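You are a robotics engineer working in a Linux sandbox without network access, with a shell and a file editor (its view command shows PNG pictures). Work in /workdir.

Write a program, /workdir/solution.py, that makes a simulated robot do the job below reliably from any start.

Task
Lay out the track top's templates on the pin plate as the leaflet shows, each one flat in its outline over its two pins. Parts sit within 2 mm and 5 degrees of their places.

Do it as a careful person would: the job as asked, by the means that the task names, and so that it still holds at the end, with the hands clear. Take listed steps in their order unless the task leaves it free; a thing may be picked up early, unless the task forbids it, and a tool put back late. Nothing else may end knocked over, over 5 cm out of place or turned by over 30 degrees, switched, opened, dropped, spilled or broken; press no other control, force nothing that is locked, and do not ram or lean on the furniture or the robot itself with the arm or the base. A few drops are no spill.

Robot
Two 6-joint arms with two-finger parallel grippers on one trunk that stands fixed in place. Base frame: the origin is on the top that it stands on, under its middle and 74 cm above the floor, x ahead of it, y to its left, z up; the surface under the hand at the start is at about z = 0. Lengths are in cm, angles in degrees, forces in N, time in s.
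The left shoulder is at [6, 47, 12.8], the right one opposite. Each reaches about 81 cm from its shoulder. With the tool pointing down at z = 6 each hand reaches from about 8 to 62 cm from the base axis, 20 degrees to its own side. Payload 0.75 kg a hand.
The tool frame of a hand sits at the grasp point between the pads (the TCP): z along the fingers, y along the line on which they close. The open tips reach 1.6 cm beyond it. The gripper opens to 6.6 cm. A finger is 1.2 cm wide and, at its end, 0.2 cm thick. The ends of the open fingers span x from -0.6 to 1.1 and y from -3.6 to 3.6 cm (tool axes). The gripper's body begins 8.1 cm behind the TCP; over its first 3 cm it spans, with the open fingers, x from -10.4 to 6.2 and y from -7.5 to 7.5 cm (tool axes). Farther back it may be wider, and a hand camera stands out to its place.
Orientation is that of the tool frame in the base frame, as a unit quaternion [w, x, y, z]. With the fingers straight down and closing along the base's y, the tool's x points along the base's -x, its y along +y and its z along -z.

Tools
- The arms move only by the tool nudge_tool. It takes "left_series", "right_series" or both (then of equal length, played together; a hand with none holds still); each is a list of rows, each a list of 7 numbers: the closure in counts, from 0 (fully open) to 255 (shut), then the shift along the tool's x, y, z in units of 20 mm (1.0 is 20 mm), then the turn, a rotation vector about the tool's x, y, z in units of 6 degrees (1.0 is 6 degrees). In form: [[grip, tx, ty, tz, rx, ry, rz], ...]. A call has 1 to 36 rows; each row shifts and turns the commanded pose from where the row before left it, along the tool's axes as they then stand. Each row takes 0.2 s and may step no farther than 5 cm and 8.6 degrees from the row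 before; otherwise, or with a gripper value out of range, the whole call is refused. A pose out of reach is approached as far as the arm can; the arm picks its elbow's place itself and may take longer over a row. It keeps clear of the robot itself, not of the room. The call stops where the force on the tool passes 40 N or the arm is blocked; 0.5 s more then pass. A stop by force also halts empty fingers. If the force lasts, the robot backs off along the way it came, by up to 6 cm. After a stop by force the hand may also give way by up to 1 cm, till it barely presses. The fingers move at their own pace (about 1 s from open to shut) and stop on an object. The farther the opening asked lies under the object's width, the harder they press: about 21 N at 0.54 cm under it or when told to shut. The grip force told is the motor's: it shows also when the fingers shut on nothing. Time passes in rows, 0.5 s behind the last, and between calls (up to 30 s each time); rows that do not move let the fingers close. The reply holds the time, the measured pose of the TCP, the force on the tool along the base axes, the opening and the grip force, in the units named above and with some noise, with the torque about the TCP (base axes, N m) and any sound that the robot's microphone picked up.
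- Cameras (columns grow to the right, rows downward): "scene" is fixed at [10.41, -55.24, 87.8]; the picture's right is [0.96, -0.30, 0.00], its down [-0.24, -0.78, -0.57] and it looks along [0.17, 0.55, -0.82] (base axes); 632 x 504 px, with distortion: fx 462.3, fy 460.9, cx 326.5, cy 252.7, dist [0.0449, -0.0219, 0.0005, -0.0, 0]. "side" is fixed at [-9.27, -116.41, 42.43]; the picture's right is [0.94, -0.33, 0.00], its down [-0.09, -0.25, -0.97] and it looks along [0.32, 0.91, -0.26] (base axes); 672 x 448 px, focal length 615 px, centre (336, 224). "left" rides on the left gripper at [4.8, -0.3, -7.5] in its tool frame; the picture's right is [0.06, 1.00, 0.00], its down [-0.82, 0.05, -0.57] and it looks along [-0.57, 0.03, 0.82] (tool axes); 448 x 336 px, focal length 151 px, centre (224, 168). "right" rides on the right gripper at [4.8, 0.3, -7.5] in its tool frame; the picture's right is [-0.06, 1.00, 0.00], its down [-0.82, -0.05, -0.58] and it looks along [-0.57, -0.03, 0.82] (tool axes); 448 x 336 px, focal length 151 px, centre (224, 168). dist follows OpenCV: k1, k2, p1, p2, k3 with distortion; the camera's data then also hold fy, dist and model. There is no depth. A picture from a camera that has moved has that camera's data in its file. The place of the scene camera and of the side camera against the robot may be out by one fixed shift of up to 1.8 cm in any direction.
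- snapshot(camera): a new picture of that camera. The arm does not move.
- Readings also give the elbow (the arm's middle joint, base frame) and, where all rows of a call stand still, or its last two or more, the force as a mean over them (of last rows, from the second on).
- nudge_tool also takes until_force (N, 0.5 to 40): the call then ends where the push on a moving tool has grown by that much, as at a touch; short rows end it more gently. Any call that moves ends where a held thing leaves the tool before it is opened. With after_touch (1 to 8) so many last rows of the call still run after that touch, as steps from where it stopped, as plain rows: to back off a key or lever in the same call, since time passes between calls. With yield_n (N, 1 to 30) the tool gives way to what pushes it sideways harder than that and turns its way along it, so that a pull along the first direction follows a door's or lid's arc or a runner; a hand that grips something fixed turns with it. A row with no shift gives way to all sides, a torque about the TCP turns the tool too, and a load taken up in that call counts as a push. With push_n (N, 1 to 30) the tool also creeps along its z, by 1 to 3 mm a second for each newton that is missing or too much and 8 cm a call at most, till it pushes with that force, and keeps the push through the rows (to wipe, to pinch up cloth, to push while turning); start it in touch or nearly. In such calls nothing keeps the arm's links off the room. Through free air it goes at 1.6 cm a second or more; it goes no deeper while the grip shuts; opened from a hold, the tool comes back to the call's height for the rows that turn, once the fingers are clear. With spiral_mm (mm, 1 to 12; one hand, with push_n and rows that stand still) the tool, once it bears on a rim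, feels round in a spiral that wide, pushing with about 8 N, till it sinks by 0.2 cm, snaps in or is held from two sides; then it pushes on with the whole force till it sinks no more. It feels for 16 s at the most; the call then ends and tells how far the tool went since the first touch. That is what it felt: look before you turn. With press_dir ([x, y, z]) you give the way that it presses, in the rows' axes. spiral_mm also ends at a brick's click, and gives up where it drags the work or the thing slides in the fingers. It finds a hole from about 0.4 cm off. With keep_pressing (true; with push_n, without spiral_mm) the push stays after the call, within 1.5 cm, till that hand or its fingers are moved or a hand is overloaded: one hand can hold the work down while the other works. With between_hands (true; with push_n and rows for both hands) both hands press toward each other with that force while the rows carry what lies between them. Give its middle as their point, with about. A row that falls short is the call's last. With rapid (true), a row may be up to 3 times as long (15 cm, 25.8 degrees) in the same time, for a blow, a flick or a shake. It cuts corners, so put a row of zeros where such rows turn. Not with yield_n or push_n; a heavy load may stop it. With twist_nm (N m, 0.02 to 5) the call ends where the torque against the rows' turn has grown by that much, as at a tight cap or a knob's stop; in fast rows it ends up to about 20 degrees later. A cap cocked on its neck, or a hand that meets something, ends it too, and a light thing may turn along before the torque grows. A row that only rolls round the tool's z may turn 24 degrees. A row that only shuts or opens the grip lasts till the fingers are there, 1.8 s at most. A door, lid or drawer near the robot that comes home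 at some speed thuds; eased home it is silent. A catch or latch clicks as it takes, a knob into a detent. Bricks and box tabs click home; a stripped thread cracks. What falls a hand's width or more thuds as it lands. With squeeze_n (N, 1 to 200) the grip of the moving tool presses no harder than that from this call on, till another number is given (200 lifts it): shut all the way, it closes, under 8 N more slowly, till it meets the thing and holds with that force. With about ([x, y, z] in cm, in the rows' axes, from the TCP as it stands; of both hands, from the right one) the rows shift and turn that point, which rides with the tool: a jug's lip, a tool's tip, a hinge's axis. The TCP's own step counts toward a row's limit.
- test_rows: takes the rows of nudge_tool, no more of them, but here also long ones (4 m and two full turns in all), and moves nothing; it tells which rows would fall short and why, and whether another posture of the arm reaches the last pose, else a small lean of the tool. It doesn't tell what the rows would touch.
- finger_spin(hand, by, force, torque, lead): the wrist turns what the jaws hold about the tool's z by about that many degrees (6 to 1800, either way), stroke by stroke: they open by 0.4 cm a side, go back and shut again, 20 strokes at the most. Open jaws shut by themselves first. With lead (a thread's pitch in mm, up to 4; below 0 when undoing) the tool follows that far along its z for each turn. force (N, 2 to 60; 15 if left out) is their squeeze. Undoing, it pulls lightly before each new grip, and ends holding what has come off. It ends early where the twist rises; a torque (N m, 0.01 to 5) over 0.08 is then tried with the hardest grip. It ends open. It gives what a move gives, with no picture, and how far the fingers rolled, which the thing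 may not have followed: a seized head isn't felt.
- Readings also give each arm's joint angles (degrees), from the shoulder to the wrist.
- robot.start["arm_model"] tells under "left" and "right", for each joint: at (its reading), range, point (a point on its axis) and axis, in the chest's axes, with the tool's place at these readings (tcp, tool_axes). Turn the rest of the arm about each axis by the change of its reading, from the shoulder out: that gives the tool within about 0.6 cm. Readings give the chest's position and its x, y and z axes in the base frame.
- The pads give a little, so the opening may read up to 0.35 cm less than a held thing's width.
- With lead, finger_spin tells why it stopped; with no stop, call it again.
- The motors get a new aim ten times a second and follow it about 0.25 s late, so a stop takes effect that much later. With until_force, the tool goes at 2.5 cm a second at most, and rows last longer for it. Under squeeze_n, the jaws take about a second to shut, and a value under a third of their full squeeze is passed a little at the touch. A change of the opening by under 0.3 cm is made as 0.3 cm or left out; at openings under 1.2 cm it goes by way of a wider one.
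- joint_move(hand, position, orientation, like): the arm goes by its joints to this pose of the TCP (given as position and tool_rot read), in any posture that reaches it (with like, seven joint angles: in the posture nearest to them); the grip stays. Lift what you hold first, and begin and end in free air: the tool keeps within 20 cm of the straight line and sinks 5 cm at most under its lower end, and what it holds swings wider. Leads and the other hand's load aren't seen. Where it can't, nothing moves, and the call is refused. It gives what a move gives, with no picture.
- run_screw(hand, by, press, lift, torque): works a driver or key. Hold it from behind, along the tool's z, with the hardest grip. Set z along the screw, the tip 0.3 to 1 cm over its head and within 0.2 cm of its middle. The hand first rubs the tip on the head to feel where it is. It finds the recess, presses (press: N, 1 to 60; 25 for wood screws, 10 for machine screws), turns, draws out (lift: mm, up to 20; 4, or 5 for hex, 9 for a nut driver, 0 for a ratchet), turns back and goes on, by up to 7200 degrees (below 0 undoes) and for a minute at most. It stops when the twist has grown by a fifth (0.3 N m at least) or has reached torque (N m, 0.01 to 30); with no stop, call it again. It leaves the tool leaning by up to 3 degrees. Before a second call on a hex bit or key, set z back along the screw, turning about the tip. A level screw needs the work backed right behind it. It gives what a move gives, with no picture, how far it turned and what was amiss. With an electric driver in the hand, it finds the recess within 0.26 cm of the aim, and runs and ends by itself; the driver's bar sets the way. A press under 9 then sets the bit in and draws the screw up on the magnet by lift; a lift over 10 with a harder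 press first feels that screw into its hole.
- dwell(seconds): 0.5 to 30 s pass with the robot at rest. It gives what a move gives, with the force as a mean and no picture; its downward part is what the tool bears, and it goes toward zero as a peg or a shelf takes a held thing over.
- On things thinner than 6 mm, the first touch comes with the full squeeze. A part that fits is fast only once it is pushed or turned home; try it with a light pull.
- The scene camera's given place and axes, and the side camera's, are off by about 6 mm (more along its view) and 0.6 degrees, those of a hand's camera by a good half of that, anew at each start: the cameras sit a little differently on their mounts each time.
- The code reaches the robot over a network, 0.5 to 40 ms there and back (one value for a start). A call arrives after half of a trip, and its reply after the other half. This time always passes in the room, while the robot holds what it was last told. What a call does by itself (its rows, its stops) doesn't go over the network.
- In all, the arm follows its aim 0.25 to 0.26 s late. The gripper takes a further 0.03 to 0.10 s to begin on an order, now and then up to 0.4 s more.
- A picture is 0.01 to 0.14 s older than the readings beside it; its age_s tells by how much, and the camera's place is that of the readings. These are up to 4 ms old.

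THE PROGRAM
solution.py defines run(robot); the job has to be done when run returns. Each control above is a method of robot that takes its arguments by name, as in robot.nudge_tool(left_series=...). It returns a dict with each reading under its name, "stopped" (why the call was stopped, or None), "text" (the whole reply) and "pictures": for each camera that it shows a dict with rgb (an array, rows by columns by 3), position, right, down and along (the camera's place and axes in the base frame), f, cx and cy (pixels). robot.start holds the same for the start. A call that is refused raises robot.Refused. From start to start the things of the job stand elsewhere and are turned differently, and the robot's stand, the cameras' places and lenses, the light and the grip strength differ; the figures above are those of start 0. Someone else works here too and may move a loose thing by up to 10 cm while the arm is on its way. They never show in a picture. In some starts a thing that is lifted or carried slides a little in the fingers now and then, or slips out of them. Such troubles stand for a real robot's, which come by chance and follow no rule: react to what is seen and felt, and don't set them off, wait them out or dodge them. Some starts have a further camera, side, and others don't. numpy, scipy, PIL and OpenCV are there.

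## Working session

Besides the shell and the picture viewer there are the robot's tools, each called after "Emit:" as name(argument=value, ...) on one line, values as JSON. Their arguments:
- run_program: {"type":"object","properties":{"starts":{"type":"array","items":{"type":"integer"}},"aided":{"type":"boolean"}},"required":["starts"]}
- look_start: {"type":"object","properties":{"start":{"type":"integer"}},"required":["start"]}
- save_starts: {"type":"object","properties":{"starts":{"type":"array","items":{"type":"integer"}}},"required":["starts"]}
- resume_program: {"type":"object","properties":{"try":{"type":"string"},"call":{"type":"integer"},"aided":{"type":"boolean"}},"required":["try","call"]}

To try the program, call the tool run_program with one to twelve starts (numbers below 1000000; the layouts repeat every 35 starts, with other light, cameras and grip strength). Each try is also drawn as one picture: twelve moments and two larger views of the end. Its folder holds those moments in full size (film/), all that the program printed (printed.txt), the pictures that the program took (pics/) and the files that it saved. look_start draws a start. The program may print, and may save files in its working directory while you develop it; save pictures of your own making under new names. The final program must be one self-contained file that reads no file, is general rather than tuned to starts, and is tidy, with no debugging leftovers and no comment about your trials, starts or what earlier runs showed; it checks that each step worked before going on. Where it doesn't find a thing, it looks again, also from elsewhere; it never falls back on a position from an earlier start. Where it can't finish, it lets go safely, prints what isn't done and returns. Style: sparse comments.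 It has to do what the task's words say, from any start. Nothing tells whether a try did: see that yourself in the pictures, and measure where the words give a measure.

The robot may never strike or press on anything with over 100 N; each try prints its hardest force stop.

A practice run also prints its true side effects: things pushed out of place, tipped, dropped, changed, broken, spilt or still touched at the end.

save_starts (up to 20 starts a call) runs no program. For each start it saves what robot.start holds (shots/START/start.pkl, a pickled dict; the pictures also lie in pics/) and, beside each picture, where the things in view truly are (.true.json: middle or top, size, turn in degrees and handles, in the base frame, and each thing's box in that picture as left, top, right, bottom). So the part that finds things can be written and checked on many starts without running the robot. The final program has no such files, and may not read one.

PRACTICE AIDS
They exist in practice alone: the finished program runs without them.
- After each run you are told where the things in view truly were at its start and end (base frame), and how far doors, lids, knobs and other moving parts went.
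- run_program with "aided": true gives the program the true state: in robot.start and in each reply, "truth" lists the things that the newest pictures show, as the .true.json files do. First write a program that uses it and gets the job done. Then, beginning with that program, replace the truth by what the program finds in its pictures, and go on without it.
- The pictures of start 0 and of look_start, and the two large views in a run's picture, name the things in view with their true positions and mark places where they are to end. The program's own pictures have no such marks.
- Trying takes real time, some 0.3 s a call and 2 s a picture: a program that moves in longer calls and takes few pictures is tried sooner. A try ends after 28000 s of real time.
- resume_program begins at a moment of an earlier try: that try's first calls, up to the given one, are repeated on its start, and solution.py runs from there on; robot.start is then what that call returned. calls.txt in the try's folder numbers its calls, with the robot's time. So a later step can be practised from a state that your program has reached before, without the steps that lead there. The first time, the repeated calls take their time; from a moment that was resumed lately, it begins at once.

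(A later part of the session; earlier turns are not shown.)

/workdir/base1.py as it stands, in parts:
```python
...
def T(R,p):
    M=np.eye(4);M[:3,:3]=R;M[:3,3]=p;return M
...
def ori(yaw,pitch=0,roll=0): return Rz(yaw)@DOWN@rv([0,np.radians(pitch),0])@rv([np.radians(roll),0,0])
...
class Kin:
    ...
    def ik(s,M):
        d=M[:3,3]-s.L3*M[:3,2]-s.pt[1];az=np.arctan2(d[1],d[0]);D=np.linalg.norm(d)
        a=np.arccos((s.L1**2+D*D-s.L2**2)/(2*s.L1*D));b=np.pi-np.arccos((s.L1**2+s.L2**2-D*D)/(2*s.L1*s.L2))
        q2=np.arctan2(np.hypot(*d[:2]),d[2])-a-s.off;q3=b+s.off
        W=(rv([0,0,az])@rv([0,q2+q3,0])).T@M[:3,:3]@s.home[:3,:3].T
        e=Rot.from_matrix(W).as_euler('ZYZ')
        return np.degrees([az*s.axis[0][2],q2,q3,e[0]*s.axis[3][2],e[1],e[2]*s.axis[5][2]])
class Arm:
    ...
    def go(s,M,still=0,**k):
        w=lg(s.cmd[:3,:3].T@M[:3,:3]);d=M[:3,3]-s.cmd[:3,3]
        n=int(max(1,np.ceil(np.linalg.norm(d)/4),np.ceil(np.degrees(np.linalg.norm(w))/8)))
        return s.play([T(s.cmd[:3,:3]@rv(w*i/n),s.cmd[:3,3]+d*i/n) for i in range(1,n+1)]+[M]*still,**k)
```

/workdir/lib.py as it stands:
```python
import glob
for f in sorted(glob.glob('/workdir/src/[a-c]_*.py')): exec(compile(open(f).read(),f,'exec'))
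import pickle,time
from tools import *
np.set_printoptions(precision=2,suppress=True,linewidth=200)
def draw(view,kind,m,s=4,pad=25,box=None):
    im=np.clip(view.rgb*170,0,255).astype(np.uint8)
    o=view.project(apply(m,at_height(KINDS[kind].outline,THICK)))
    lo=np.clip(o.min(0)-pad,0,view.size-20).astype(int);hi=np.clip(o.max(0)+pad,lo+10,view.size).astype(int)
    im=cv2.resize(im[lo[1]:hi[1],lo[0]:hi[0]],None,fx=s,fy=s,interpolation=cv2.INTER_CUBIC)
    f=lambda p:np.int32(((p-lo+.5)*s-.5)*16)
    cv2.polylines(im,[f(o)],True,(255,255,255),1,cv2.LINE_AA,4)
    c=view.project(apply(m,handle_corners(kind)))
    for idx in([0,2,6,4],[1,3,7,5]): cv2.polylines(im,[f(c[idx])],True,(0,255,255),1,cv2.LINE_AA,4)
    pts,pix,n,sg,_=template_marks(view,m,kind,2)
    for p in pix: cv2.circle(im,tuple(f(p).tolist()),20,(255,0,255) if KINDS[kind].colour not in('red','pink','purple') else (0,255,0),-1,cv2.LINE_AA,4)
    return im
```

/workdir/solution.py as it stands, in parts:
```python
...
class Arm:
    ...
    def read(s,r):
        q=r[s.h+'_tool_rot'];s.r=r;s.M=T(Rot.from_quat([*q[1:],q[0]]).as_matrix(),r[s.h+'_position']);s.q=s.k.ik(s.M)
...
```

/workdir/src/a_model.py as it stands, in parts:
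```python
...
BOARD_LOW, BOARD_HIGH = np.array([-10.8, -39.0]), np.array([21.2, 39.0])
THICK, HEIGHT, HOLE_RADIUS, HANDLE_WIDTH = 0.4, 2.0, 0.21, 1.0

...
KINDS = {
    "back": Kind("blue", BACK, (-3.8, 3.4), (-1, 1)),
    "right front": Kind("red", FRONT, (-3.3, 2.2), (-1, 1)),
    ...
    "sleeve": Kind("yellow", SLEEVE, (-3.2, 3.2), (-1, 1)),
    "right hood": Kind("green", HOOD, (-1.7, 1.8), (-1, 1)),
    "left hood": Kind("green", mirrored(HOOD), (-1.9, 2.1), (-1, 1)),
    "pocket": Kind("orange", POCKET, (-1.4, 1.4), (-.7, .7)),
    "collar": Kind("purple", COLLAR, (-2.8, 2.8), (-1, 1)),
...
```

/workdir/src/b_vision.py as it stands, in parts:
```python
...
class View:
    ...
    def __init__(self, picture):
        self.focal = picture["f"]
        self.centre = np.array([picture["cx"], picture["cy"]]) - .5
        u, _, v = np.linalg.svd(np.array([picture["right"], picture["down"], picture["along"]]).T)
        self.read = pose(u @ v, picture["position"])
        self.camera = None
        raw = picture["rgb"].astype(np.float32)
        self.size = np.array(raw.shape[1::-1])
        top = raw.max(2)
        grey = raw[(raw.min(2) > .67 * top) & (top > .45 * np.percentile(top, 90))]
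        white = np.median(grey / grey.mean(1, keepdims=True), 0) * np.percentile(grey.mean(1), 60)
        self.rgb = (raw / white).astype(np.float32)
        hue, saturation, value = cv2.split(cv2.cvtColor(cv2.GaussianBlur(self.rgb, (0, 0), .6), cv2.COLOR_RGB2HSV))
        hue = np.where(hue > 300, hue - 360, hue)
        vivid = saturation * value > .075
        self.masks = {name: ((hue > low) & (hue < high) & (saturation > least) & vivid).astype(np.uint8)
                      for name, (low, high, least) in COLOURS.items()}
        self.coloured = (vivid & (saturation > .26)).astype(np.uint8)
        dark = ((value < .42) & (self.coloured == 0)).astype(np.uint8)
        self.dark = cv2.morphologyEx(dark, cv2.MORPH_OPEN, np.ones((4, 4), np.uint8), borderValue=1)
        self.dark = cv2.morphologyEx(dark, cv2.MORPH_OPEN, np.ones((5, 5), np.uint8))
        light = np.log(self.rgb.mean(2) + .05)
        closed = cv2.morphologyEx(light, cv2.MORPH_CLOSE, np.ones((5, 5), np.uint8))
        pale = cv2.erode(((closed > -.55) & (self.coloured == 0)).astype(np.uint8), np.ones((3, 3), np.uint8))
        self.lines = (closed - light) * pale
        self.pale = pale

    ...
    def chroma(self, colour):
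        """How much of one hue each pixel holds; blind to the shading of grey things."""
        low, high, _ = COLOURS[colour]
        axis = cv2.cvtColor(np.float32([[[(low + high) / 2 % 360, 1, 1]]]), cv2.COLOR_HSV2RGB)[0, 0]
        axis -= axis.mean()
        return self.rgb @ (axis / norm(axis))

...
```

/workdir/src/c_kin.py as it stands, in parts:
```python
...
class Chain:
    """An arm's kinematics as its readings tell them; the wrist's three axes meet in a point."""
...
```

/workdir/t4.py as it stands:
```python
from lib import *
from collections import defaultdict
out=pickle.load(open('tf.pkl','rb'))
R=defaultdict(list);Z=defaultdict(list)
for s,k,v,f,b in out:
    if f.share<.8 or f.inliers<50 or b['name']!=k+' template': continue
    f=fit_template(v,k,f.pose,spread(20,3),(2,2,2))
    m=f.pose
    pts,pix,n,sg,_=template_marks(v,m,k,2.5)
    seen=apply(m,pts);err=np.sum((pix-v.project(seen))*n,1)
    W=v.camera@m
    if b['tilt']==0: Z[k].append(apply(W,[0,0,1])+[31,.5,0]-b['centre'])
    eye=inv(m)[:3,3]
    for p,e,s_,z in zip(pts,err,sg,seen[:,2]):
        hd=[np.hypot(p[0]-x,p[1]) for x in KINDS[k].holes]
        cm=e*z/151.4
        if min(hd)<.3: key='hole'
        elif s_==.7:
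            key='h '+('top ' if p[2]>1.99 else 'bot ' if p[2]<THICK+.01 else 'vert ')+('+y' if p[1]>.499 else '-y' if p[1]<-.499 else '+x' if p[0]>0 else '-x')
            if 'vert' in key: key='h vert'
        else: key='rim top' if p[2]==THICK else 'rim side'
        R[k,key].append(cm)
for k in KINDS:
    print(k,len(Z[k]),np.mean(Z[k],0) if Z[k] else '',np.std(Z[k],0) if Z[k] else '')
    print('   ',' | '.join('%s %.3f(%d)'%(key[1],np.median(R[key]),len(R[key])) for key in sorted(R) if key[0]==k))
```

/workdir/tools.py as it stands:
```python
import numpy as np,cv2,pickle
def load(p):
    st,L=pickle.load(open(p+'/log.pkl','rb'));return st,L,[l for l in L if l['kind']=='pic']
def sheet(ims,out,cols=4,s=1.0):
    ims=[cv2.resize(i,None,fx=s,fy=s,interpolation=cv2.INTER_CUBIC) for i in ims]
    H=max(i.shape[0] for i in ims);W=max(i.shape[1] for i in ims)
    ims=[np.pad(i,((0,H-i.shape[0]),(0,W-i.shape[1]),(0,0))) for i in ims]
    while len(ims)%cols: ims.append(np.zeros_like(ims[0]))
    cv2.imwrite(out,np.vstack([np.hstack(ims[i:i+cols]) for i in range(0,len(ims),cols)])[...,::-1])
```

```bash
cd /workdir && for g in 1.6 2.2; do cp src/b_vision.py /tmp/b.py; sed -i "s|return self.rgb @ (axis / norm(axis))|return self.rgb ** $g @ (axis / norm(axis))|" src/b_vision.py; echo gamma $g; python3 t4.py | cut -c1-400; cp /tmp/b.py src/b_vision.py; done
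```

```text
gamma 1.6
back 9 [-0.03 -0.02  0.05] [0.02 0.   0.05]
    h bot +x -0.051(18) | h bot +y -0.039(18) | h bot -y -0.082(18) | h top +y -0.074(36) | h top -x -0.047(18) | h top -y -0.109(36) | h vert -0.074(72) | hole -0.007(144) | rim side 0.003(176) | rim top -0.000(909)
right front 3 [-0.05 -0.01 -0.01] [0.01 0.01 0.02]
    h bot +x -0.078(8) | h bot +y -0.044(36) | h bot -x -0.064(6) | h bot -y -0.140(6) | h top +x -0.073(10) | h top +y -0.093(18) | h top -x -0.077(12) | h top -y -0.065(48) | h vert -0.074(72) | hole -0.003(141) | rim side 0.000(152) | rim top -0.000(715)
left front 9 [-0.03 -0.01 -0.  ] [0.04 0.03 0.06]
    h bot +x -0.054(12) | h bot +y -0.073(18) | h bot -x -0.099(2) | h bot -y -0.054(30) | h top +x -0.087(6) | h top +y -0.062(36) | h top -x -0.059(16) | h top -y -0.076(24) | h vert -0.076(72) | hole -0.006(144) | rim side -0.006(178) | rim top -0.000(689)
sleeve 15 [-0.   -0.    0.06] [0.02 0.04 0.05]
    h bot +x -0.079(12) | h bot +y -0.040(36) | h bot -x -0.074(18) | h bot -y -0.076(72) | h top +x -0.049(24) | h top +y -0.069(72) | h top -x -0.056(18) | h top -y -0.047(36) | h vert -0.078(144) | hole 0.007(288) | rim side -0.001(423) | rim top 0.001(1259)
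right hood 6 [-0.04  0.01 -0.02] [0.1  0.08 0.04]
    h bot +x -0.134(12) | h bot +y -0.033(36) | h bot -x 0.053(6) | h bot -y -0.053(18) | h top +x -0.195(5) | h top +y -0.114(18) | h top -x 0.001(12) | h top -y -0.079(36) | h vert -0.084(72) | hole -0.002(106) | rim side -0.005(178) | rim top -0.001(442)
left hood 9 [-0.08  0.02 -0.01] [0.03 0.09 0.1 ]
    h bot +x -0.153(6) | h bot +y -0.092(51) | h bot -x 0.055(12) | h top +x -0.143(9) | h top -x 0.033(5) | h top -y -0.057(51) | h vert -0.076(72) | hole 0.005(113) | rim side -0.006(184) | rim top -0.000(446)
pocket 15 [-0.02 -0.02  0.03] [0.06 0.05 0.09]
    h bot +x -0.065(12) | h bot +y -0.024(18) | h bot -x -0.061(18) | h bot -y -0.043(36) | h top +x -0.070(17) | h top +y -0.061(21) | h top -x -0.079(17) | h top -y -0.071(9) | h vert -0.074(137) | hole 0.001(265) | rim side -0.011(379) | rim top -0.001(518)
collar 9 [-0.03 -0.    0.03] [0.1  0.04 0.3 ]
    h bot +x -0.019(6) | h bot +y -0.033(18) | h bot -x -0.035(12) | h bot -y -0.047(30) | h top +x 0.011(12) | h top +y -0.011(18) | h top -x -0.083(5) | h top -y -0.020(6) | h vert -0.057(67) | hole -0.005(136) | rim side -0.022(279) | rim top 0.002(278)
hem band 8 [-0.05 -0.05 -0.08] [0.16 0.16 0.25]
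    h bot +x -0.109(4) | h bot +y -0.033(30) | h bot -x -0.048(6) | h bot -y -0.008(18) | h top +x -0.076(5) | h top -x -0.029(5) | h vert -0.072(53) | hole -0.002(128) | rim side -0.022(382) | rim top -0.001(386)
gamma 2.2
back 9 [-0.06 -0.03  0.07] [0.03 0.01 0.08]
    h bot +x -0.056(18) | h bot +y -0.053(18) | h bot -y -0.065(18) | h top +y -0.091(36) | h top -x -0.063(18) | h top -y -0.121(36) | h vert -0.083(72) | hole -0.017(144) | rim side 0.000(184) | rim top 0.000(897)
right front 3 [-0.06 -0.01  0.07] [0.01 0.01 0.03]
    h bot +x -0.090(8) | h bot +y -0.049(36) | h bot -x -0.087(6) | h top +x -0.068(10) | h top +y -0.099(18) | h top -x -0.041(12) | h top -y -0.086(54) | h vert -0.089(72) | hole -0.013(141) | rim side -0.000(155) | rim top 0.002(711)
left front 9 [-0.04 -0.01  0.08] [0.04 0.02 0.09]
    h bot +x -0.070(12) | h bot +y -0.057(18) | h bot -x -0.125(2) | h bot -y -0.060(24) | h top +x -0.111(6) | h top +y -0.077(36) | h top -x -0.039(16) | h top -y -0.087(30) | h vert -0.086(72) | hole -0.016(144) | rim side -0.011(185) | rim top 0.001(682)
sleeve 15 [-0.   -0.    0.07] [0.02 0.04 0.05]
    h bot +x -0.083(12) | h bot +y -0.045(36) | h bot -x -0.081(18) | h bot -y -0.081(72) | h top +x -0.051(24) | h top +y -0.073(72) | h top -x -0.045(18) | h top -y -0.050(36) | h vert -0.084(144) | hole -0.003(288) | rim side -0.003(430) | rim top 0.001(1250)
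right hood 6 [-0.07 -0.01  0.09] [0.09 0.08 0.06]
    h bot +x -0.147(11) | h bot +y -0.018(33) | h bot -x 0.051(6) | h bot -y -0.025(18) | h top +x -0.219(5) | h top +y -0.142(11) | h top -x 0.031(12) | h top -y -0.062(17) | h vert -0.064(71) | hole -0.007(106) | rim side -0.005(179) | rim top -0.001(422)
left hood 9 [-0.12  0.01  0.15] [0.03 0.09 0.13]
    h bot +x -0.165(6) | h bot +y -0.094(27) | h bot -x 0.045(12) | h top +x -0.129(9) | h top -x 0.037(5) | h top -y -0.050(43) | h vert -0.045(65) | hole -0.002(113) | rim side -0.006(184) | rim top 0.001(444)
pocket 15 [-0.02 -0.02  0.02] [0.06 0.05 0.09]
    h bot +x -0.077(12) | h bot +y -0.041(18) | h bot -x -0.068(18) | h bot -y -0.049(36) | h top +x -0.068(16) | h top +y -0.069(21) | h top -x -0.098(17) | h top -y -0.064(9) | h vert -0.083(137) | hole -0.010(264) | rim side -0.019(376) | rim top -0.001(522)
collar 9 [-0.14  0.02  0.26] [0.15 0.05 0.31]
    h bot +x -0.048(6) | h bot +y -0.024(9) | h bot -x -0.064(12) | h bot -y -0.046(30) | h top +x 0.050(12) | h top +y -0.012(11) | h top -x -0.139(6) | h top -y -0.003(6) | h vert -0.055(61) | hole -0.009(135) | rim side -0.014(253) | rim top 0.009(267)
hem band 8 [-0.03 -0.05 -0.1 ] [0.15 0.17 0.26]
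    h bot +x -0.133(4) | h bot +y -0.053(30) | h bot -x -0.060(6) | h bot -y -0.023(18) | h top +x -0.094(5) | h top -x -0.069(4) | h vert -0.092(51) | hole -0.014(128) | rim side -0.039(382) | rim top -0.001(385)
```

```bash
cd /workdir && python3 - <<'EOF'
p='src/a_model.py';s=open(p).read()
s=s.replace("0.4, 2.0, 0.21, 1.0","0.4, 2.0, 0.21, 1.14")
s=s.replace("(-1.7, 1.8), (-1, 1))","(-1.7, 1.8), (-.97, 1.17))").replace("(-1.9, 2.1), (-1, 1))","(-1.9, 2.1), (-.97, 1.17))")
s=s.replace("(-1, 1)),","(-1.07, 1.07)),").replace("(-.7, .7)),","(-.77, .77)),")
open(p,'w').write(s)
p='src/b_vision.py';s=open(p).read()
s=s.replace("return self.rgb @ (axis / norm(axis))","return self.rgb ** 1.5 @ (axis / norm(axis))")
s=s.replace("        self.dark = cv2.morphologyEx(dark, cv2.MORPH_OPEN, np.ones((4, 4), np.uint8), borderValue=1)\n","")
open(p,'w').write(s)
EOF
tail -40 solution.py; ls runs runs/006*; python3 -c "
import pickle,numpy as np
s=pickle.load(open('shots/0/start.pkl','rb'));print(s['arm_model']['left']['range'],s['arm_model']['right']['range']); print(s.keys())
from lib import *
for h in ('left','right'):
  c=Chain(s['arm_model'][h],np.array([0,0,12.8]));print(c.axes,c.points,c.home,c.crank)
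"; head -c 2500 runs/006_start0/printed.txt
```

```text
        e=Rot.from_matrix(W).as_euler('ZYZ')
        return np.degrees([az*s.axis[0][2],q2,q3,e[0]*s.axis[3][2],e[1],e[2]*s.axis[5][2]])
class Arm:
    def __init__(s,robot,h):
        s.robot=robot;s.h=h;s.grip=0;s.k=Kin(robot.start['arm_model'][h],np.array([0,0,12.8]));s.read(robot.start);s.cmd=s.M.copy()
    def read(s,r):
        q=r[s.h+'_tool_rot'];s.r=r;s.M=T(Rot.from_quat([*q[1:],q[0]]).as_matrix(),r[s.h+'_position']);s.q=s.k.ik(s.M)
    def play(s,Ms,**k):
        rows=[]
        for M in Ms:
            D=inv(s.cmd)@M;rows.append([s.grip,*map(float,D[:3,3]/2),*map(float,np.degrees(lg(D[:3,:3]))/6)]);s.cmd=M
        r=s.robot.nudge_tool(**{s.h+'_series':rows},**k);s.read(r);return r
    def go(s,M,still=0,**k):
        w=lg(s.cmd[:3,:3].T@M[:3,:3]);d=M[:3,3]-s.cmd[:3,3]
        n=int(max(1,np.ceil(np.linalg.norm(d)/4),np.ceil(np.degrees(np.linalg.norm(w))/8)))
        return s.play([T(s.cmd[:3,:3]@rv(w*i/n),s.cmd[:3,3]+d*i/n) for i in range(1,n+1)]+[M]*still,**k)
def run(robot):
    A={h:Arm(robot,h) for h in('left','right')}
    A['right'].go(T(ori(0),[25,-38,20]))
    a=A['left'];print(a.k.axis,a.k.pt,a.k.home,a.k.L1,a.k.L2,a.k.L3,np.degrees(a.k.off));print(a.q,robot.start['left_joint angles'])
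    M0=T(ori(0),[34,3,9]);a.go(M0,still=2)
    q0=a.k.ik(M0)
    for j in range(6):
        st=[.1,.3,.3,.2,.2,.2][j]
        print('joint',j);o=[]
        for i in [*range(1,9),*range(7,-9,-1),*range(-7,1)]:
            q=q0.copy();q[j]+=st*i;a.play([a.k.fk(q)]);o.append((st*i,a.q[j]-q0[j]))
        print(np.array(o).T)
    print('creep')
    a.go(T(ori(0),[30,5,13]));a.go(M0)
    for i in range(5):
        print(a.q-q0,a.M[:3,3]-M0[:3,3]);a.read(robot.dwell(seconds=2))
    print('joint_move')
    rng=np.random.default_rng(0)
    for i in range(14):
        p=np.array([34,3,9])+rng.uniform(-1,1,3)*(3 if i<5 else .3)
        r=robot.joint_move(hand='left',position=p.tolist(),orientation=[0,0,1,0]);a.read(r);e=a.M[:3,3]-p;q=a.q-a.k.ik(T(ori(0),p));t=r['t']
        if i%2: a.read(robot.nudge_tool(left_series=[[0]*7]))
        else: a.read(robot.dwell(seconds=.7))
        print(t,e,q,'then',a.M[:3,3]-p)
runs:
003_start0
004_start0
004_start5
004_start9
005_start0
005_start3
006_start0
006_start3

runs/006_start0:
calls.txt
film
film.png
pics
printed.txt
solution.py

runs/006_start3:
calls.txt
film
film.png
pics
printed.txt
solution.py
[[-175.0, 175.0], [-104.0, 70.0], [0.0, 0.0], [2.0, 178.0], [-175.0, 175.0], [-105.0, 126.0], [-175.0, 175.0]] [[-175.0, 175.0], [-104.0, 70.0], [0.0, 0.0], [2.0, 178.0], [-175.0, 175.0], [-105.0, 126.0], [-175.0, 175.0]]
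dict_keys(['stopped', 'text', 't', 'left_position', 'left_tool_rot', 'left_force', 'left_ft_torque', 'left_gripper_width', 'left_finger_force', 'left_joint angles', 'left_elbow', 'right_position', 'right_tool_rot', 'right_force', 'right_ft_torque', 'right_gripper_width', 'right_finger_force', 'right_joint angles', 'right_elbow', 'chest position', 'chest axes', 'pictures', 'arm_model'])
[array([ 0.,  0., -1.]), array([-0.,  1.,  0.]), array([-0.,  1.,  0.]), array([-0., -0., -1.]), array([ 0.,  1., -0.]), array([-0., -0., -1.])] [array([ 6., 47.,  8.]), array([ 6. , 47. , 12.8]), array([11.96, 46.99, 42.81]), array([11.96, 47.  , 62.8 ]), array([11.96, 47.01, 72.8 ]), array([11.96, 47.  , 83.28])] [[ 1.    0.   -0.   11.95]
 [-0.    1.    0.   47.  ]
 [ 0.   -0.    1.   92.79]
 [ 0.    0.    0.    1.  ]] 0.19597052194882086
[array([0., 0., 1.]), array([0., 1., 0.]), array([ 0.,  1., -0.]), array([-0.,  0.,  1.]), array([0., 1., 0.]), array([-0.,  0.,  1.])] [array([  6., -47.,   8.]), array([  6. , -47. ,  12.8]), array([ 11.96, -47.  ,  42.8 ]), array([ 11.95, -47.  ,  62.79]), array([ 11.95, -47.  ,  72.8 ]), array([ 11.94, -47.  ,  83.28])] [[  1.    -0.    -0.    11.94]
 [  0.     1.     0.   -47.  ]
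 [  0.    -0.     1.    92.77]
 [  0.     0.     0.     1.  ]] 0.19609887334921808
[array([ 0.,  0., -1.]), array([-0.,  1.,  0.]), array([-0.,  1.,  0.]), array([-0., -0., -1.]), array([ 0.,  1., -0.]), array([-0., -0., -1.])] [array([ 6., 47.,  8.]), array([ 6. , 47. , 12.8]), array([11.96, 46.99, 42.81]), array([11.96, 47.  , 62.8 ]), array([11.96, 47.01, 72.8 ]), array([11.96, 47.  , 83.28])] [[ 1.    0.   -0.   11.95]
 [-0.    1.    0.   47.  ]
 [ 0.   -0.    1.   92.79]
 [ 0.    0.    0.    1.  ]] 30.591719467856002 29.997881592671646 19.98147035519931 11.2282838166433
[49.39  2.04 79.57 -0.03 99.12 49.27] [49.4, 2.0, 0.0, 79.6, 0.0, 99.1, 49.3]
joint 0
[[ 0.1   0.2   0.3   0.4   0.5   0.6   0.7   0.8   0.7   0.6   0.5   0.4   0.3   0.2   0.1   0.   -0.1  -0.2  -0.3  -0.4  -0.5  -0.6  -0.7  -0.8  -0.7  -0.6  -0.5  -0.4  -0.3  -0.2  -0.1   0.  ]
 [-0.02  0.13  0.24  0.25  0.37  0.42  0.48  0.56  0.57  0.57  0.56  0.47  0.45  0.25  0.24  0.23  0.2   0.13 -0.02 -0.21 -0.39 -0.48 -0.53 -0.53 -0.54 -0.59 -0.64 -0.58 -0.4  -0.4  -0.21 -0.04]]
joint 1
[[ 0.3   0.6   0.9   1.2   1.5   1.8   2.1   2.4   2.1   1.8   1.5   1.2   0.9   0.6   0.3   0.   -0.3  -0.6  -0.9  -1.2  -1.5  -1.8  -2.1  -2.4  -2.1  -1.8  -1.5  -1.2  -0.9  -0.6  -0.3   0.  ]
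 [ 0.28  0.24  0.92  0.91  1.15  1.36  2.02  2.08  2.13  2.13  2.1   2.16  2.23  2.14  2.14  2.12  2.14  1.52  1.43  0.83  0.71  0.17  0.25 -0.02 -0.15 -0.11 -0.09 -0.16 -0.16 -0.2  -0.12 -0.09]]
joint 2
[[ 0.3   0.6   0.9   1.2   1.5   1.8   2.1   2.4   2.1   1.8   1.5   1.2   0.9   0.6   0.3   0.   -0.3  -0.6  -0.9  -1.2  -1.5  -1.8  -2.1  -2.4  -2.1  -1.8  -1.5  -1.2  -0.9  -0.6  -0.3   0.  ]
 [-0.21 -0.07  0.23  0.5   1.12  1.46  1.88  2.01  2.17  1.72  1.4   1.43  1.13  0.46 -0.07 -0.5  -0.66 -0.79 -0.68 -1.44 -2.06 -2.52 -2.61 -2.78 -2.81 -2.58 -2.53 -1.98 -1.82 -1.   -0.84 -0.7 ]]
joint 3
[[ 0.2   0.4   0.6   0.8   1.    1.2   1.4   1.6   1.4   1.2   1.    0.8   0.6   0.4   0.2   0.   -0.2  -0.4  -0.6  -0.8  -1.   -1.2  -1.4  -1.6  -1.4  -1.2  -1.   -0.8  -0.6  -0.4  -0.2   0.  ]
 [ 0.04 -0.03 -0.03  0.55  0.71  0.71  1.29  1.29  1.29  1.23  1.16  0.71  0.71  0.23  0.13  0.01 -0.44 -0.44 -0.44 -0.92 -0.92 -1.44 -1.54 -1.54 -1.54 -1.54 -1.54 -1.54 -0.67 -0.67 -0.67 -0.67]]
joint 4
[[ 0.2   0.4   0.6   0.8   1.    1.2   1.4   1.6   1.4   1.2   1.    0.8   0.6   0.4   0.2   0.   -0.2  -0.4  -0.6  -0.8  -1.   -1.2  -1.4  -1.6  -1.4  -1.2  -1.   -0.8  -0.6  -0.4  -0.2   0.  ]
 [ 0.58  0.68  0.67  1.21  1.21  1.48  1.58  1.66  1.67  1.78  1.92  1.21  1.11  1.14  1.17  0.68  0.69  0.31  0.19  0.12 -0
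```

```bash
cd /workdir && tail -c +2500 runs/006_start0/printed.txt; echo; cat runs/005_start0/printed.txt | head -90; tail -25 runs/005_start0/solution.py
```

```text
0.29 -0.33 -0.5  -1.13 -1.13 -0.98 -0.35 -0.39 -0.41  0.27 -0.05  0.19]]
joint 5
[[ 0.2   0.4   0.6   0.8   1.    1.2   1.4   1.6   1.4   1.2   1.    0.8   0.6   0.4   0.2   0.   -0.2  -0.4  -0.6  -0.8  -1.   -1.2  -1.4  -1.6  -1.4  -1.2  -1.   -0.8  -0.6  -0.4  -0.2   0.  ]
 [ 0.1   0.45  0.45  0.68  0.88  0.88  1.27  1.44  1.44  1.44  1.44  1.1   1.11  0.63  0.62  0.37  0.39 -0.07 -0.42 -0.42 -0.88 -0.88 -1.22 -1.22 -1.22 -1.22 -1.08 -1.08 -0.85 -0.67 -0.44 -0.18]]
creep
[ 0.13 -0.38  0.05 -0.15  0.78  0.15] [-0.2   0.19  0.32]
[ 0.15 -0.04 -0.43 -0.19  0.76  0.17] [-0.1   0.03  0.26]
[ 0.14 -0.04 -0.5  -0.22  0.66  0.17] [-0.05 -0.01  0.29]
[ 0.11  0.08 -0.75 -0.22  0.81  0.14] [ 0.   -0.04  0.32]
[ 0.07  0.08 -0.75 -0.16  0.71  0.09] [ 0.03 -0.06  0.32]
joint_move
159.7 [-0.23  0.51 -0.77] [-0.05  0.22  1.1  -0.1   0.11  0.08] then [-0.21  0.45 -0.81]
161.9 [ 0.18 -0.06 -2.06] [-0.08  2.65 -0.43 -0.16 -0.18 -0.05] then [ 0.06  0.05 -2.12]
163.4 [-0.33  0.3  -0.71] [ 0.19  0.19  1.07 -0.19 -0.14  0.34] then [-0.25  0.23 -0.75]
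165.5 [-0.21  0.   -0.29] [ 0.22  0.27  0.09 -0.08  0.15  0.35] then [-0.18 -0.02 -0.34]
167.4 [-0.03  0.28 -0.88] [-0.06  0.42  0.9  -0.17 -0.21 -0.07] then [-0.02  0.24 -0.87]
169.7 [-0.02  0.24 -2.33] [-0.07  2.63 -0.08 -0.17  0.06  0.08] then [-0.05  0.28 -2.38]
171.2 [-0.16  0.52 -2.08] [-0.09  1.81  0.86 -0.16 -0.06  0.05] then [-0.15  0.49 -2.04]
173.1 [-0.09  0.34 -2.37] [-0.07  2.27  0.61 -0.1  -0.37  0.06] then [-0.09  0.34 -2.35]
174.6 [-0.3   0.37 -2.  ] [ 0.11  1.62  1.04 -0.14 -0.3   0.14] then [-0.25  0.33 -1.91]
176.6 [-0.39  0.18 -1.68] [ 0.28  1.68  0.3  -0.08  0.27  0.41] then [-0.36  0.19 -1.67]
178.0 [-0.07  0.22 -1.39] [ 0.01  1.51  0.03 -0.19  0.24  0.16] then [-0.08  0.23 -1.4 ]
179.9 [-0.11  0.14 -1.51] [ 0.09  1.65  0.01 -0.19  0.12  0.24] then [-0.11  0.14 -1.5 ]
181.4 [-0.09  0.09 -2.04] [ 0.08  2.26 -0.02 -0.12 -0.14  0.21] then [-0.1   0.11 -2.04]
183.3 [-0.04  0.25 -1.71] [-0.06  1.89  0.01 -0.11  0.21  0.07] then [-0.05  0.25 -1.72]

[array([ 0.,  0., -1.]), array([-0.,  1.,  0.]), array([-0.,  1.,  0.]), array([-0., -0., -1.]), array([ 0.,  1., -0.]), array([-0., -0., -1.])] [array([ 6., 47.,  8.]), array([ 6. , 47. , 12.8]), array([11.96, 46.99, 42.81]), array([11.96, 47.  , 62.8 ]), array([11.96, 47.01, 72.8 ]), array([11.96, 47.  , 83.28])] [[ 1.    0.   -0.   11.95]
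 [-0.    1.    0.   47.  ]
 [ 0.   -0.    1.   92.79]
 [ 0.    0.    0.    1.  ]] 30.591719467856002 29.997881592671646 19.98147035519931 11.2282838166433
[49.39  2.04 79.57  0.   95.92  0.  ] [49.4, 2.0, 0.0, 79.6, 0.0, 99.1, 49.3]
joint 0
Traceback (most recent call last):
  File "solution.py", line 60, in run
    q=q0.copy();q[j]+=st*i;a.play([a.k.fk(q)]);o.append((st*i,a.q[j]-q0[j]))
                           ~~~~~~^^^^^^^^^^^^^
  File "solution.py", line 45, in play
    r=s.robot.nudge_tool(**{s.h+'_series':rows},**k);s.read(r);return r
Refused: row 1 steps farther than a row can; nothing moved
        return s.play([T(s.cmd[:3,:3]@rv(w*i/n),s.cmd[:3,3]+d*i/n) for i in range(1,n+1)]+[M]*still,**k)
def run(robot):
    A={h:Arm(robot,h) for h in('left','right')}
    A['right'].go(T(ori(0),[25,-38,20]))
    a=A['left'];print(a.k.axis,a.k.pt,a.k.home,a.k.L1,a.k.L2,a.k.L3,np.degrees(a.k.off));print(a.q,robot.start['left_joint angles'])
    M0=T(ori(0),[34,3,9]);a.go(M0,still=2)
    q0=a.k.ik(M0)
    for j in range(6):
        st=[.1,.3,.3,.2,.2,.2][j]
        print('joint',j);o=[]
        for i in [*range(1,9),*range(7,-9,-1),*range(-7,1)]:
            q=q0.copy();q[j]+=st*i;a.play([a.k.fk(q)]);o.append((st*i,a.q[j]-q0[j]))
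        print(np.array(o).T)
    print('creep')
    a.go(T(ori(0),[30,5,13]));a.go(M0)
    for i in range(5):
        print(a.q-q0,a.M[:3,3]-M0[:3,3]);a.read(robot.dwell(seconds=2))
    print('joint_move')
    rng=np.random.default_rng(0)
    for i in range(14):
        p=np.array([34,3,9])+rng.uniform(-1,1,3)*(3 if i<5 else .3)
        r=robot.joint_move(hand='left',position=p.tolist(),orientation=[0,0,1,0]);a.read(r);e=a.M[:3,3]-p;q=a.q-a.k.ik(T(ori(0),p));t=r['t']
        if i%2: a.read(robot.nudge_tool(left_series=[[0]*7]))
        else: a.read(robot.dwell(seconds=.7))
        print(t,e,q,'then',a.M[:3,3]-p)
```

```bash
cd /workdir && cat base1.py > solution.py && cat >> solution.py <<'EOF'
def run(robot):
    A={h:Arm(robot,h) for h in('left','right')}
    rng=np.random.default_rng(int(robot.start['left_joint angles'][0]*100)%1000);LOG=[]
    def jm(h,p):
        a=A[h];a.read(robot.joint_move(hand=h,position=p,orientation=[0,0,1,0]));a.cmd=T(ori(0),p)
    jm('right',[25,-38,20])
    for h,sg in(('left',1),('right',-1)):
        a=A[h];jm(h,[30,sg*15,18])
        for i in range(14):
            while 1:
                p=np.array([rng.uniform(18,42),sg*rng.uniform(-8,35),rng.uniform(9,13)]);r=np.hypot(p[0]-6,p[1]-sg*47)
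                if 22<r<56 and (r>45 or i%2): break
            M=T(ori(rng.uniform(-50,50)),p)
            for k,d in enumerate([(0,0,3),(0,0,0),(0,0,3),(0,0,-.5),(0,0,-.8),(0,0,-1.1),(0,0,-1.4),(0,0,-1.7),(0,0,-2)]):
                M2=M.copy();M2[:3,3]+=d;q0=a.k.ik(a.cmd);p0=a.q
                a.go(M2)
                LOG.append((h,k,q0,a.k.ik(M2),p0,a.q,M2,a.M,a.r[h+'_force']))
        jm(h,[25,sg*38,20])
    pickle.dump(LOG,open('log.pkl','wb'))
EOF
```

```text
(no output)
```

Emit:
run_program(starts=[1,2,7])

```text
start 1: the program ran to its end; ended at 216 s after 257 calls; force stops 0; side effects: none; picture: runs/007_start1/film.png
truly, at the start (base frame, cm): back template middle [26.7, 26.9, 1.9], turned 107.0 degrees; left front template middle [27.2, -20.7, 1.9], turned -95.0 degrees; right front template middle [20.0, 40.4, 1.7], turned 45.0 degrees; sleeve template middle [47.9, 16.7, 1.9], turned -34.0 degrees; sleeve template middle [29.4, -32.0, 1.9], turned 174.0 degrees; left hood template middle [46.2, -12.2, 1.9], turned 75.0 degrees; right hood template middle [49.4, 39.8, 1.8], turned 3.0 degrees; pocket template middle [50.6, 29.8, 1.9], turned -65.0 degrees; pocket template middle [53.7, -33.7, 1.5], turned 149.0 degrees; collar template middle [46.3, -37.7, 1.9], turned -9.0 degrees; hem band template middle [46.8, -19.4, 1.9], turned 74.0 degrees; pin plate middle [31.0, 0.5, 1.9], turned -90.0 degrees; lay plan board middle [36.2, 0.5, 0.5], turned -90.0 degrees; lay plan leaflet middle [64.6, 3.7, 13.3], turned -89.0 degrees
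truly, at the end (base frame, cm): back template middle [26.7, 26.9, 1.9], turned 107.0 degrees; left front template middle [27.2, -20.7, 1.9], turned -95.0 degrees; right front template middle [20.0, 40.4, 1.7], turned 45.0 degrees; sleeve template middle [47.9, 16.7, 1.9], turned -34.0 degrees; sleeve template middle [29.4, -32.0, 1.9], turned 174.0 degrees; left hood template middle [46.2, -12.2, 1.9], turned 75.0 degrees; right hood template middle [49.4, 39.8, 1.8], turned 3.0 degrees; pocket template middle [50.6, 29.8, 1.9], turned -65.0 degrees; pocket template middle [53.7, -33.7, 1.5], turned 149.0 degrees; collar template middle [46.3, -37.7, 1.9], turned -9.0 degrees; hem band template middle [46.8, -19.4, 1.9], turned 74.0 degrees; ribbon reel middle [36.7, -71.0, 1.0], turned -75.0 degrees; pin plate middle [31.0, 0.5, 1.9], turned -90.0 degrees; lay plan board middle [36.2, 0.5, 0.5], turned -90.0 degrees

start 2: the program ran to its end; ended at 224 s after 257 calls; force stops 0; side effects: none; picture: runs/007_start2/film.png
truly, at the start (base frame, cm): back template middle [24.5, 23.0, 1.9], turned 57.0 degrees; left front template middle [20.9, -21.4, 1.9], turned 80.0 degrees; right front template middle [20.3, 36.4, 1.9], turned -54.0 degrees; sleeve template middle [47.1, 21.8, 1.9], turned -165.0 degrees; sleeve template middle [29.0, -29.9, 1.9], turned -84.0 degrees; left hood template middle [39.9, -19.2, 1.9], turned 99.0 degrees; right hood template middle [31.7, 35.4, 1.9], turned -61.0 degrees; pocket template middle [42.4, 36.0, 1.9], turned 104.0 degrees; pocket template middle [39.8, -33.7, 1.9], turned -167.0 degrees; collar template middle [38.8, -39.7, 1.4], turned -90.0 degrees; hem band template middle [49.0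, 6.6, 1.9], turned -148.0 degrees; pin plate middle [31.0, 0.5, 1.9], turned -90.0 degrees; lay plan board middle [36.2, 0.5, 0.5], turned -90.0 degrees; lay plan leaflet middle [63.7, 0.5, 13.3], turned -90.0 degrees
truly, at the end (base frame, cm): back template middle [24.5, 23.0, 1.9], turned 57.0 degrees; left front template middle [20.9, -21.4, 1.9], turned 80.0 degrees; right front template middle [20.3, 36.4, 1.9], turned -54.0 degrees; sleeve template middle [47.1, 21.8, 1.9], turned -165.0 degrees; sleeve template middle [29.0, -29.9, 1.9], turned -84.0 degrees; left hood template middle [39.9, -19.2, 1.9], turned 99.0 degrees; right hood template middle [31.7, 35.4, 1.9], turned -61.0 degrees; pocket template middle [42.4, 36.0, 1.9], turned 104.0 degrees; pocket template middle [39.8, -33.7, 1.9], turned -167.0 degrees; collar template middle [38.8, -39.7, 1.4], turned -90.0 degrees; hem band template middle [49.0, 6.6, 1.9], turned -148.0 degrees; ribbon reel middle [36.7, -71.0, 1.0], turned -75.0 degrees; pin plate middle [31.0, 0.5, 1.9], turned -90.0 degrees; lay plan board middle [36.2, 0.5, 0.5], turned -90.0 degrees

start 7: the program ran to its end; ended at 217 s after 257 calls; force stops 0; side effects: none; picture: runs/007_start7/film.png
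truly, at the start (base frame, cm): back template middle [21.7, 25.2, 1.9], turned 175.0 degrees; left front template middle [30.3, -22.0, 1.9], turned 45.0 degrees; right front template middle [20.8, 38.4, 1.9], turned 178.0 degrees; sleeve template middle [48.4, 19.0, 1.9], turned 1.0 degrees; sleeve template middle [18.5, -33.6, 1.6], turned 134.0 degrees; left hood template middle [46.2, 1.7, 1.9], turned -170.0 degrees; right hood template middle [47.2, 38.4, 1.9], turned 47.0 degrees; pocket template middle [39.7, 40.6, 1.6], turned -157.0 degrees; pocket template middle [50.5, -27.1, 1.9], turned -130.0 degrees; collar template middle [34.9, -38.5, 1.9], turned -31.0 degrees; hem band template middle [46.2, -8.4, 1.9], turned 17.0 degrees; pin plate middle [31.0, 0.5, 1.9], turned -90.0 degrees; lay plan board middle [36.2, 0.5, 0.5], turned -90.0 degrees; lay plan leaflet middle [63.7, 0.5, 13.3], turned -90.0 degrees
truly, at the end (base frame, cm): back template middle [21.7, 25.2, 1.9], turned 175.0 degrees; left front template middle [30.3, -22.0, 1.9], turned 45.0 degrees; right front template middle [20.8, 38.4, 1.9], turned 178.0 degrees; sleeve template middle [48.4, 19.0, 1.9], turned 1.0 degrees; sleeve template middle [18.5, -33.6, 1.6], turned 134.0 degrees; left hood template middle [46.2, 1.7, 1.9], turned -170.0 degrees; right hood template middle [47.2, 38.4, 1.9], turned 47.0 degrees; pocket template middle [39.7, 40.6, 1.6], turned -157.0 degrees; pocket template middle [50.5, -27.1, 1.9], turned -130.0 degrees; collar template middle [34.9, -38.5, 1.9], turned -31.0 degrees; hem band template middle [46.2, -8.4, 1.9], turned 17.0 degrees; ribbon reel middle [36.7, -71.0, 1.0], turned -75.0 degrees; pin plate middle [31.0, 0.5, 1.9], turned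 -90.0 degrees; lay plan board middle [36.2, 0.5, 0.5], turned -90.0 degrees
```

```bash
cd /workdir && cat > t5.py <<'EOF'
import pickle,numpy as np
np.set_printoptions(precision=2,suppress=True,linewidth=200)
for s in (1,2,7):
  L=pickle.load(open(f'runs/007_start{s}/log.pkl','rb'))
  for h in('left','right'):
    X=[l for l in L if l[0]==h]
    print('start',s,h)
    r=np.array([np.hypot(l[6][0,3]-6,abs(l[6][1,3])-47) if (l[6][1,3]>0)==(h=='left') else np.hypot(l[6][0,3]-6,abs(l[6][1,3])+47) for l in X])
    lag=np.array([l[5]-l[3] for l in X]);d=np.array([l[5]-l[4] for l in X])
    for j in range(6):
        o=''
        for sg in(1,-1):
            m=d[:,j]*sg>.6
            if m.sum()<4: continue
            if j in(1,2):
                c=np.polyfit(r[m]-40,lag[m,j],1);o+=' dir%+d n%d at40 %.2f slope %.3f sd %.2f |'%(sg,m.sum(),c[1],c[0],np.std(lag[m,j]-np.polyval(c,r[m]-40)))
            else: o+=' dir%+d n%d %.2f sd %.2f |'%(sg,m.sum(),lag[m,j].mean(),lag[m,j].std())
        print('  j',j,o)
    E=[]
    for i in range(0,len(X),9):
        e=np.array([l[7][:3,3]-l[6][:3,3] for l in X[i+3:i+9]])
        p=X[i][6][:2,3]-[6,47 if h=='left' else -47];u=p/np.linalg.norm(p)
        if s==1: print('   r %.0f'%r[i],'rad',e[:,:2]@u,'tan',e[:,:2]@[-u[1],u[0]],'z',e[:,2])
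        E.append(np.diff(np.c_[e[:,:2]@u,e[:,:2]@[-u[1],u[0]],e[:,2]],axis=0))
    print('  step noise',np.vstack(E).std(0))
EOF
python3 t5.py
```

```text
start 1 left
  j 0  dir+1 n6 -0.30 sd 0.16 | dir-1 n6 0.39 sd 0.26 |
  j 1  dir+1 n19 at40 0.14 slope 0.001 sd 0.41 | dir-1 n7 at40 2.39 slope 0.021 sd 0.23 |
  j 2  dir+1 n41 at40 -0.39 slope 0.014 sd 0.56 | dir-1 n23 at40 0.86 slope 0.028 sd 0.68 |
  j 3 
  j 4  dir+1 n25 -0.35 sd 0.45 | dir-1 n62 0.33 sd 0.41 |
  j 5  dir+1 n9 -0.28 sd 0.27 | dir-1 n5 0.32 sd 0.25 |
   r 53 rad [ 0.03 -0.14 -0.03 -0.06 -0.11 -0.04] tan [ 0.05  0.02  0.03  0.02  0.02 -0.01] z [-0.28 -0.68 -0.49 -0.39 -0.37 -0.2 ]
   r 31 rad [0.13 0.13 0.07 0.08 0.02 0.06] tan [-0.05 -0.02 -0.04 -0.04 -0.04 -0.05] z [ 0.25  0.1   0.03  0.13  0.03 -0.  ]
   r 47 rad [0.06 0.04 0.02 0.05 0.09 0.04] tan [0.06 0.05 0.05 0.05 0.03 0.04] z [ 0.11  0.01  0.05 -0.01 -0.05 -0.09]
   r 30 rad [-0.16 -0.12 -0.03 -0.02 -0.    0.02] tan [-0.   -0.01 -0.03 -0.    0.   -0.  ] z [ 0.02 -0.08 -0.    0.02  0.02  0.02]
   r 51 rad [-0.13 -0.09 -0.09 -0.05 -0.13 -0.12] tan [0.24 0.23 0.24 0.23 0.19 0.17] z [ 0.08 -0.04 -0.06 -0.13 -0.15 -0.13]
   r 53 rad [-0.19 -0.23 -0.18 -0.23 -0.19 -0.24] tan [0.1  0.08 0.08 0.07 0.09 0.08] z [-0.02 -0.17 -0.17 -0.17 -0.14 -0.2 ]
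   r 48 rad [ 0.05 -0.02 -0.06 -0.06 -0.06 -0.09] tan [-0.09 -0.07 -0.07 -0.04 -0.06 -0.06] z [-1.08 -1.19 -1.08 -1.01 -0.87 -0.76]
   r 43 rad [ 0.2   0.19  0.11  0.03  0.04 -0.02] tan [0.13 0.11 0.11 0.09 0.08 0.09] z [ 0.09  0.11  0.08  0.1   0.09 -0.05]
   r 48 rad [ 0.2   0.13  0.04  0.1   0.01 -0.03] tan [0.19 0.18 0.19 0.2  0.17 0.15] z [-0.08 -0.24 -0.13 -0.15 -0.21 -0.19]
   r 49 rad [-0.17 -0.05 -0.   -0.01 -0.   -0.03] tan [-0.14 -0.14 -0.14 -0.12 -0.14 -0.1 ] z [-0.2  -0.12 -0.06 -0.16 -0.13 -0.03]
   r 49 rad [-0.34 -0.27 -0.17 -0.14 -0.11 -0.09] tan [-0.13 -0.13 -0.14 -0.13 -0.16 -0.11] z [-1.4  -1.24 -0.99 -0.77 -0.64 -0.56]
   r 27 rad [0.05 0.04 0.16 0.11 0.14 0.12] tan [0.08 0.06 0.07 0.08 0.08 0.05] z [0.29 0.22 0.19 0.16 0.23 0.19]
   r 46 rad [ 0.2   0.11  0.06  0.04  0.01 -0.03] tan [-0.09 -0.07 -0.06 -0.08 -0.06 -0.04] z [-0.1  -0.21 -0.13 -0.1  -0.03 -0.05]
   r 56 rad [-0.36 -0.32 -0.35 -0.33 -0.27 -0.22] tan [0.21 0.17 0.16 0.15 0.17 0.14] z [-1.65 -1.66 -1.61 -1.68 -1.39 -1.28]
  step noise [0.06 0.02 0.11]
start 1 right
  j 0  dir+1 n7 -0.15 sd 0.18 | dir-1 n6 0.23 sd 0.19 |
  j 1  dir+1 n15 at40 -0.05 slope 0.019 sd 0.52 | dir-1 n8 at40 2.29 slope 0.056 sd 0.25 |
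  j 2  dir+1 n50 at40 -0.40 slope 0.013 sd 0.63 | dir-1 n21 at40 1.16 slope 0.004 sd 0.80 |
  j 3 
  j 4  dir+1 n23 -0.52 sd 0.44 | dir-1 n64 0.26 sd 0.41 |
  j 5  dir+1 n5 -0.33 sd 0.18 | dir-1 n9 0.32 sd 0.32 |
   r 50 rad [-0.05 -0.01 -0.1  -0.09 -0.07 -0.08] tan [-0.11 -0.1  -0.1  -0.09 -0.1  -0.08] z [-0.1  -0.22 -0.21 -0.18 -0.19 -0.16]
   r 37 rad [ 0.01 -0.01  0.02 -0.07 -0.08 -0.02] tan [-0.14 -0.19 -0.19 -0.19 -0.19 -0.16] z [ 0.05 -0.02 -0.13 -0.09 -0.1  -0.05]
   r 55 rad [-0.07 -0.11 -0.25 -0.2  -0.28 -0.24] tan [-0.02 -0.01 -0.03 -0.01 -0.01 -0.  ] z [-1.24 -1.38 -1.72 -1.54 -1.63 -1.43]
   r 46 rad [-0.06 -0.01  0.   -0.01 -0.01  0.02] tan [-0.11 -0.11 -0.11 -0.13 -0.1  -0.12] z [-0.39 -0.35 -0.18 -0.16 -0.19 -0.22]
   r 50 rad [-0.03 -0.01 -0.05  0.   -0.11 -0.18] tan [-0.06 -0.06 -0.02 -0.04 -0.05 -0.07] z [-0.   -0.16 -0.15 -0.13 -0.2  -0.2 ]
   r 45 rad [0.31 0.11 0.18 0.16 0.1  0.07] tan [0.19 0.17 0.14 0.1  0.06 0.08] z [-0.43 -0.54 -0.31 -0.24 -0.17 -0.13]
   r 49 rad [ 0.2   0.09  0.08 -0.05 -0.    0.07] tan [-0.2  -0.16 -0.15 -0.12 -0.12 -0.1 ] z [ 0.2  -0.1  -0.04 -0.24 -0.12 -0.06]
   r 29 rad [0.15 0.13 0.09 0.1  0.18 0.11] tan [-0.05 -0.05 -0.04 -0.02 -0.04 -0.06] z [0.25 0.1  0.03 0.06 0.1  0.09]
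   r 45 rad [-0.03 -0.06 -0.1  -0.14 -0.07 -0.01] tan [ 0.02  0.02  0.04 -0.01  0.02  0.01] z [-0.47 -0.44 -0.38 -0.33 -0.29 -0.21]
   r 43 rad [ 0.05  0.07  0.09  0.01  0.02 -0.05] tan [0.23 0.23 0.21 0.23 0.17 0.16] z [-0.26 -0.24 -0.14 -0.1  -0.12 -0.1 ]
   r 54 rad [ 0.13  0.18  0.04 -0.03 -0.07 -0.05] tan [0.11 0.14 0.12 0.12 0.12 0.1 ] z [-1.06 -1.13 -1.35 -1.45 -1.51 -1.42]
   r 35 rad [ 0.06  0.06  0.15  0.02  0.01 -0.  ] tan [0.23 0.21 0.23 0.2  0.21 0.23] z [ 0.24  0.   -0.09 -0.09 -0.09 -0.07]
   r 53 rad [ 0.08  0.07 -0.03 -0.01 -0.03 -0.07] tan [0.03 0.05 0.01 0.03 0.01 0.01] z [-0.31 -0.39 -0.47 -0.34 -0.37 -0.32]
   r 35 rad [0.21 0.15 0.1  0.14 0.22 0.2 ] tan [-0.27 -0.29 -0.21 -0.16 -0.16 -0.14] z [ 0.13  0.03  0.    0.03 -0.02 -0.01]
  step noise [0.06 0.02 0.11]
start 2 left
  j 0  dir+1 n6 -0.16 sd 0.10 | dir-1 n8 0.25 sd 0.20 |
  j 1  dir+1 n14 at40 0.08 slope 0.041 sd 0.80 | dir-1 n8 at40 1.89 slope -0.031 sd 0.96 |
  j 2  dir+1 n43 at40 -0.05 slope 0.002 sd 0.40 | dir-1 n21 at40 0.90 slope 0.026 sd 0.64 |
  j 3 
  j 4  dir+1 n22 -0.44 sd 0.33 | dir-1 n57 0.21 sd 0.27 |
  j 5  dir+1 n8 -0.31 sd 0.29 | dir-1 n6 0.41 sd 0.19 |
  step noise [0.05 0.02 0.09]
start 2 right
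  j 0  dir+1 n8 -0.16 sd 0.13 |
  j 1  dir+1 n10 at40 -0.07 slope 0.021 sd 0.49 | dir-1 n10 at40 2.26 slope 0.050 sd 0.22 |
  j 2  dir+1 n53 at40 -0.19 slope 0.006 sd 0.60 | dir-1 n20 at40 1.12 slope 0.011 sd 0.91 |
  j 3 
  j 4  dir+1 n24 -0.44 sd 0.47 | dir-1 n61 0.30 sd 0.37 |
  j 5  dir+1 n7 -0.26 sd 0.16 | dir-1 n7 0.45 sd 0.12 |
  step noise [0.05 0.03 0.12]
start 7 left
  j 0  dir+1 n6 -0.16 sd 0.08 | dir-1 n8 0.28 sd 0.28 |
  j 1  dir+1 n14 at40 0.03 slope 0.012 sd 0.26 | dir-1 n8 at40 2.47 slope 0.042 sd 0.18 |
  j 2  dir+1 n44 at40 -0.30 slope 0.004 sd 0.32 | dir-1 n21 at40 1.07 slope 0.009 sd 0.41 |
  j 3 
  j 4  dir+1 n23 -0.41 sd 0.35 | dir-1 n62 0.29 sd 0.28 |
  j 5  dir+1 n7 -0.27 sd 0.17 | dir-1 n7 0.27 sd 0.22 |
  step noise [0.05 0.02 0.07]
start 7 right
  j 0  dir+1 n7 -0.05 sd 0.08 | dir-1 n6 0.43 sd 0.32 |
  j 1  dir+1 n15 at40 0.10 slope 0.001 sd 0.53 | dir-1 n5 at40 2.17 slope 0.061 sd 0.12 |
  j 2  dir+1 n55 at40 -0.24 slope -0.006 sd 0.46 | dir-1 n23 at40 0.88 slope 0.013 sd 0.87 |
  j 3 
  j 4  dir+1 n24 -0.35 sd 0.46 | dir-1 n65 0.45 sd 0.32 |
  j 5  dir+1 n7 -0.13 sd 0.39 | dir-1 n7 0.30 sd 0.10 |
  step noise [0.06 0.02 0.11]
```

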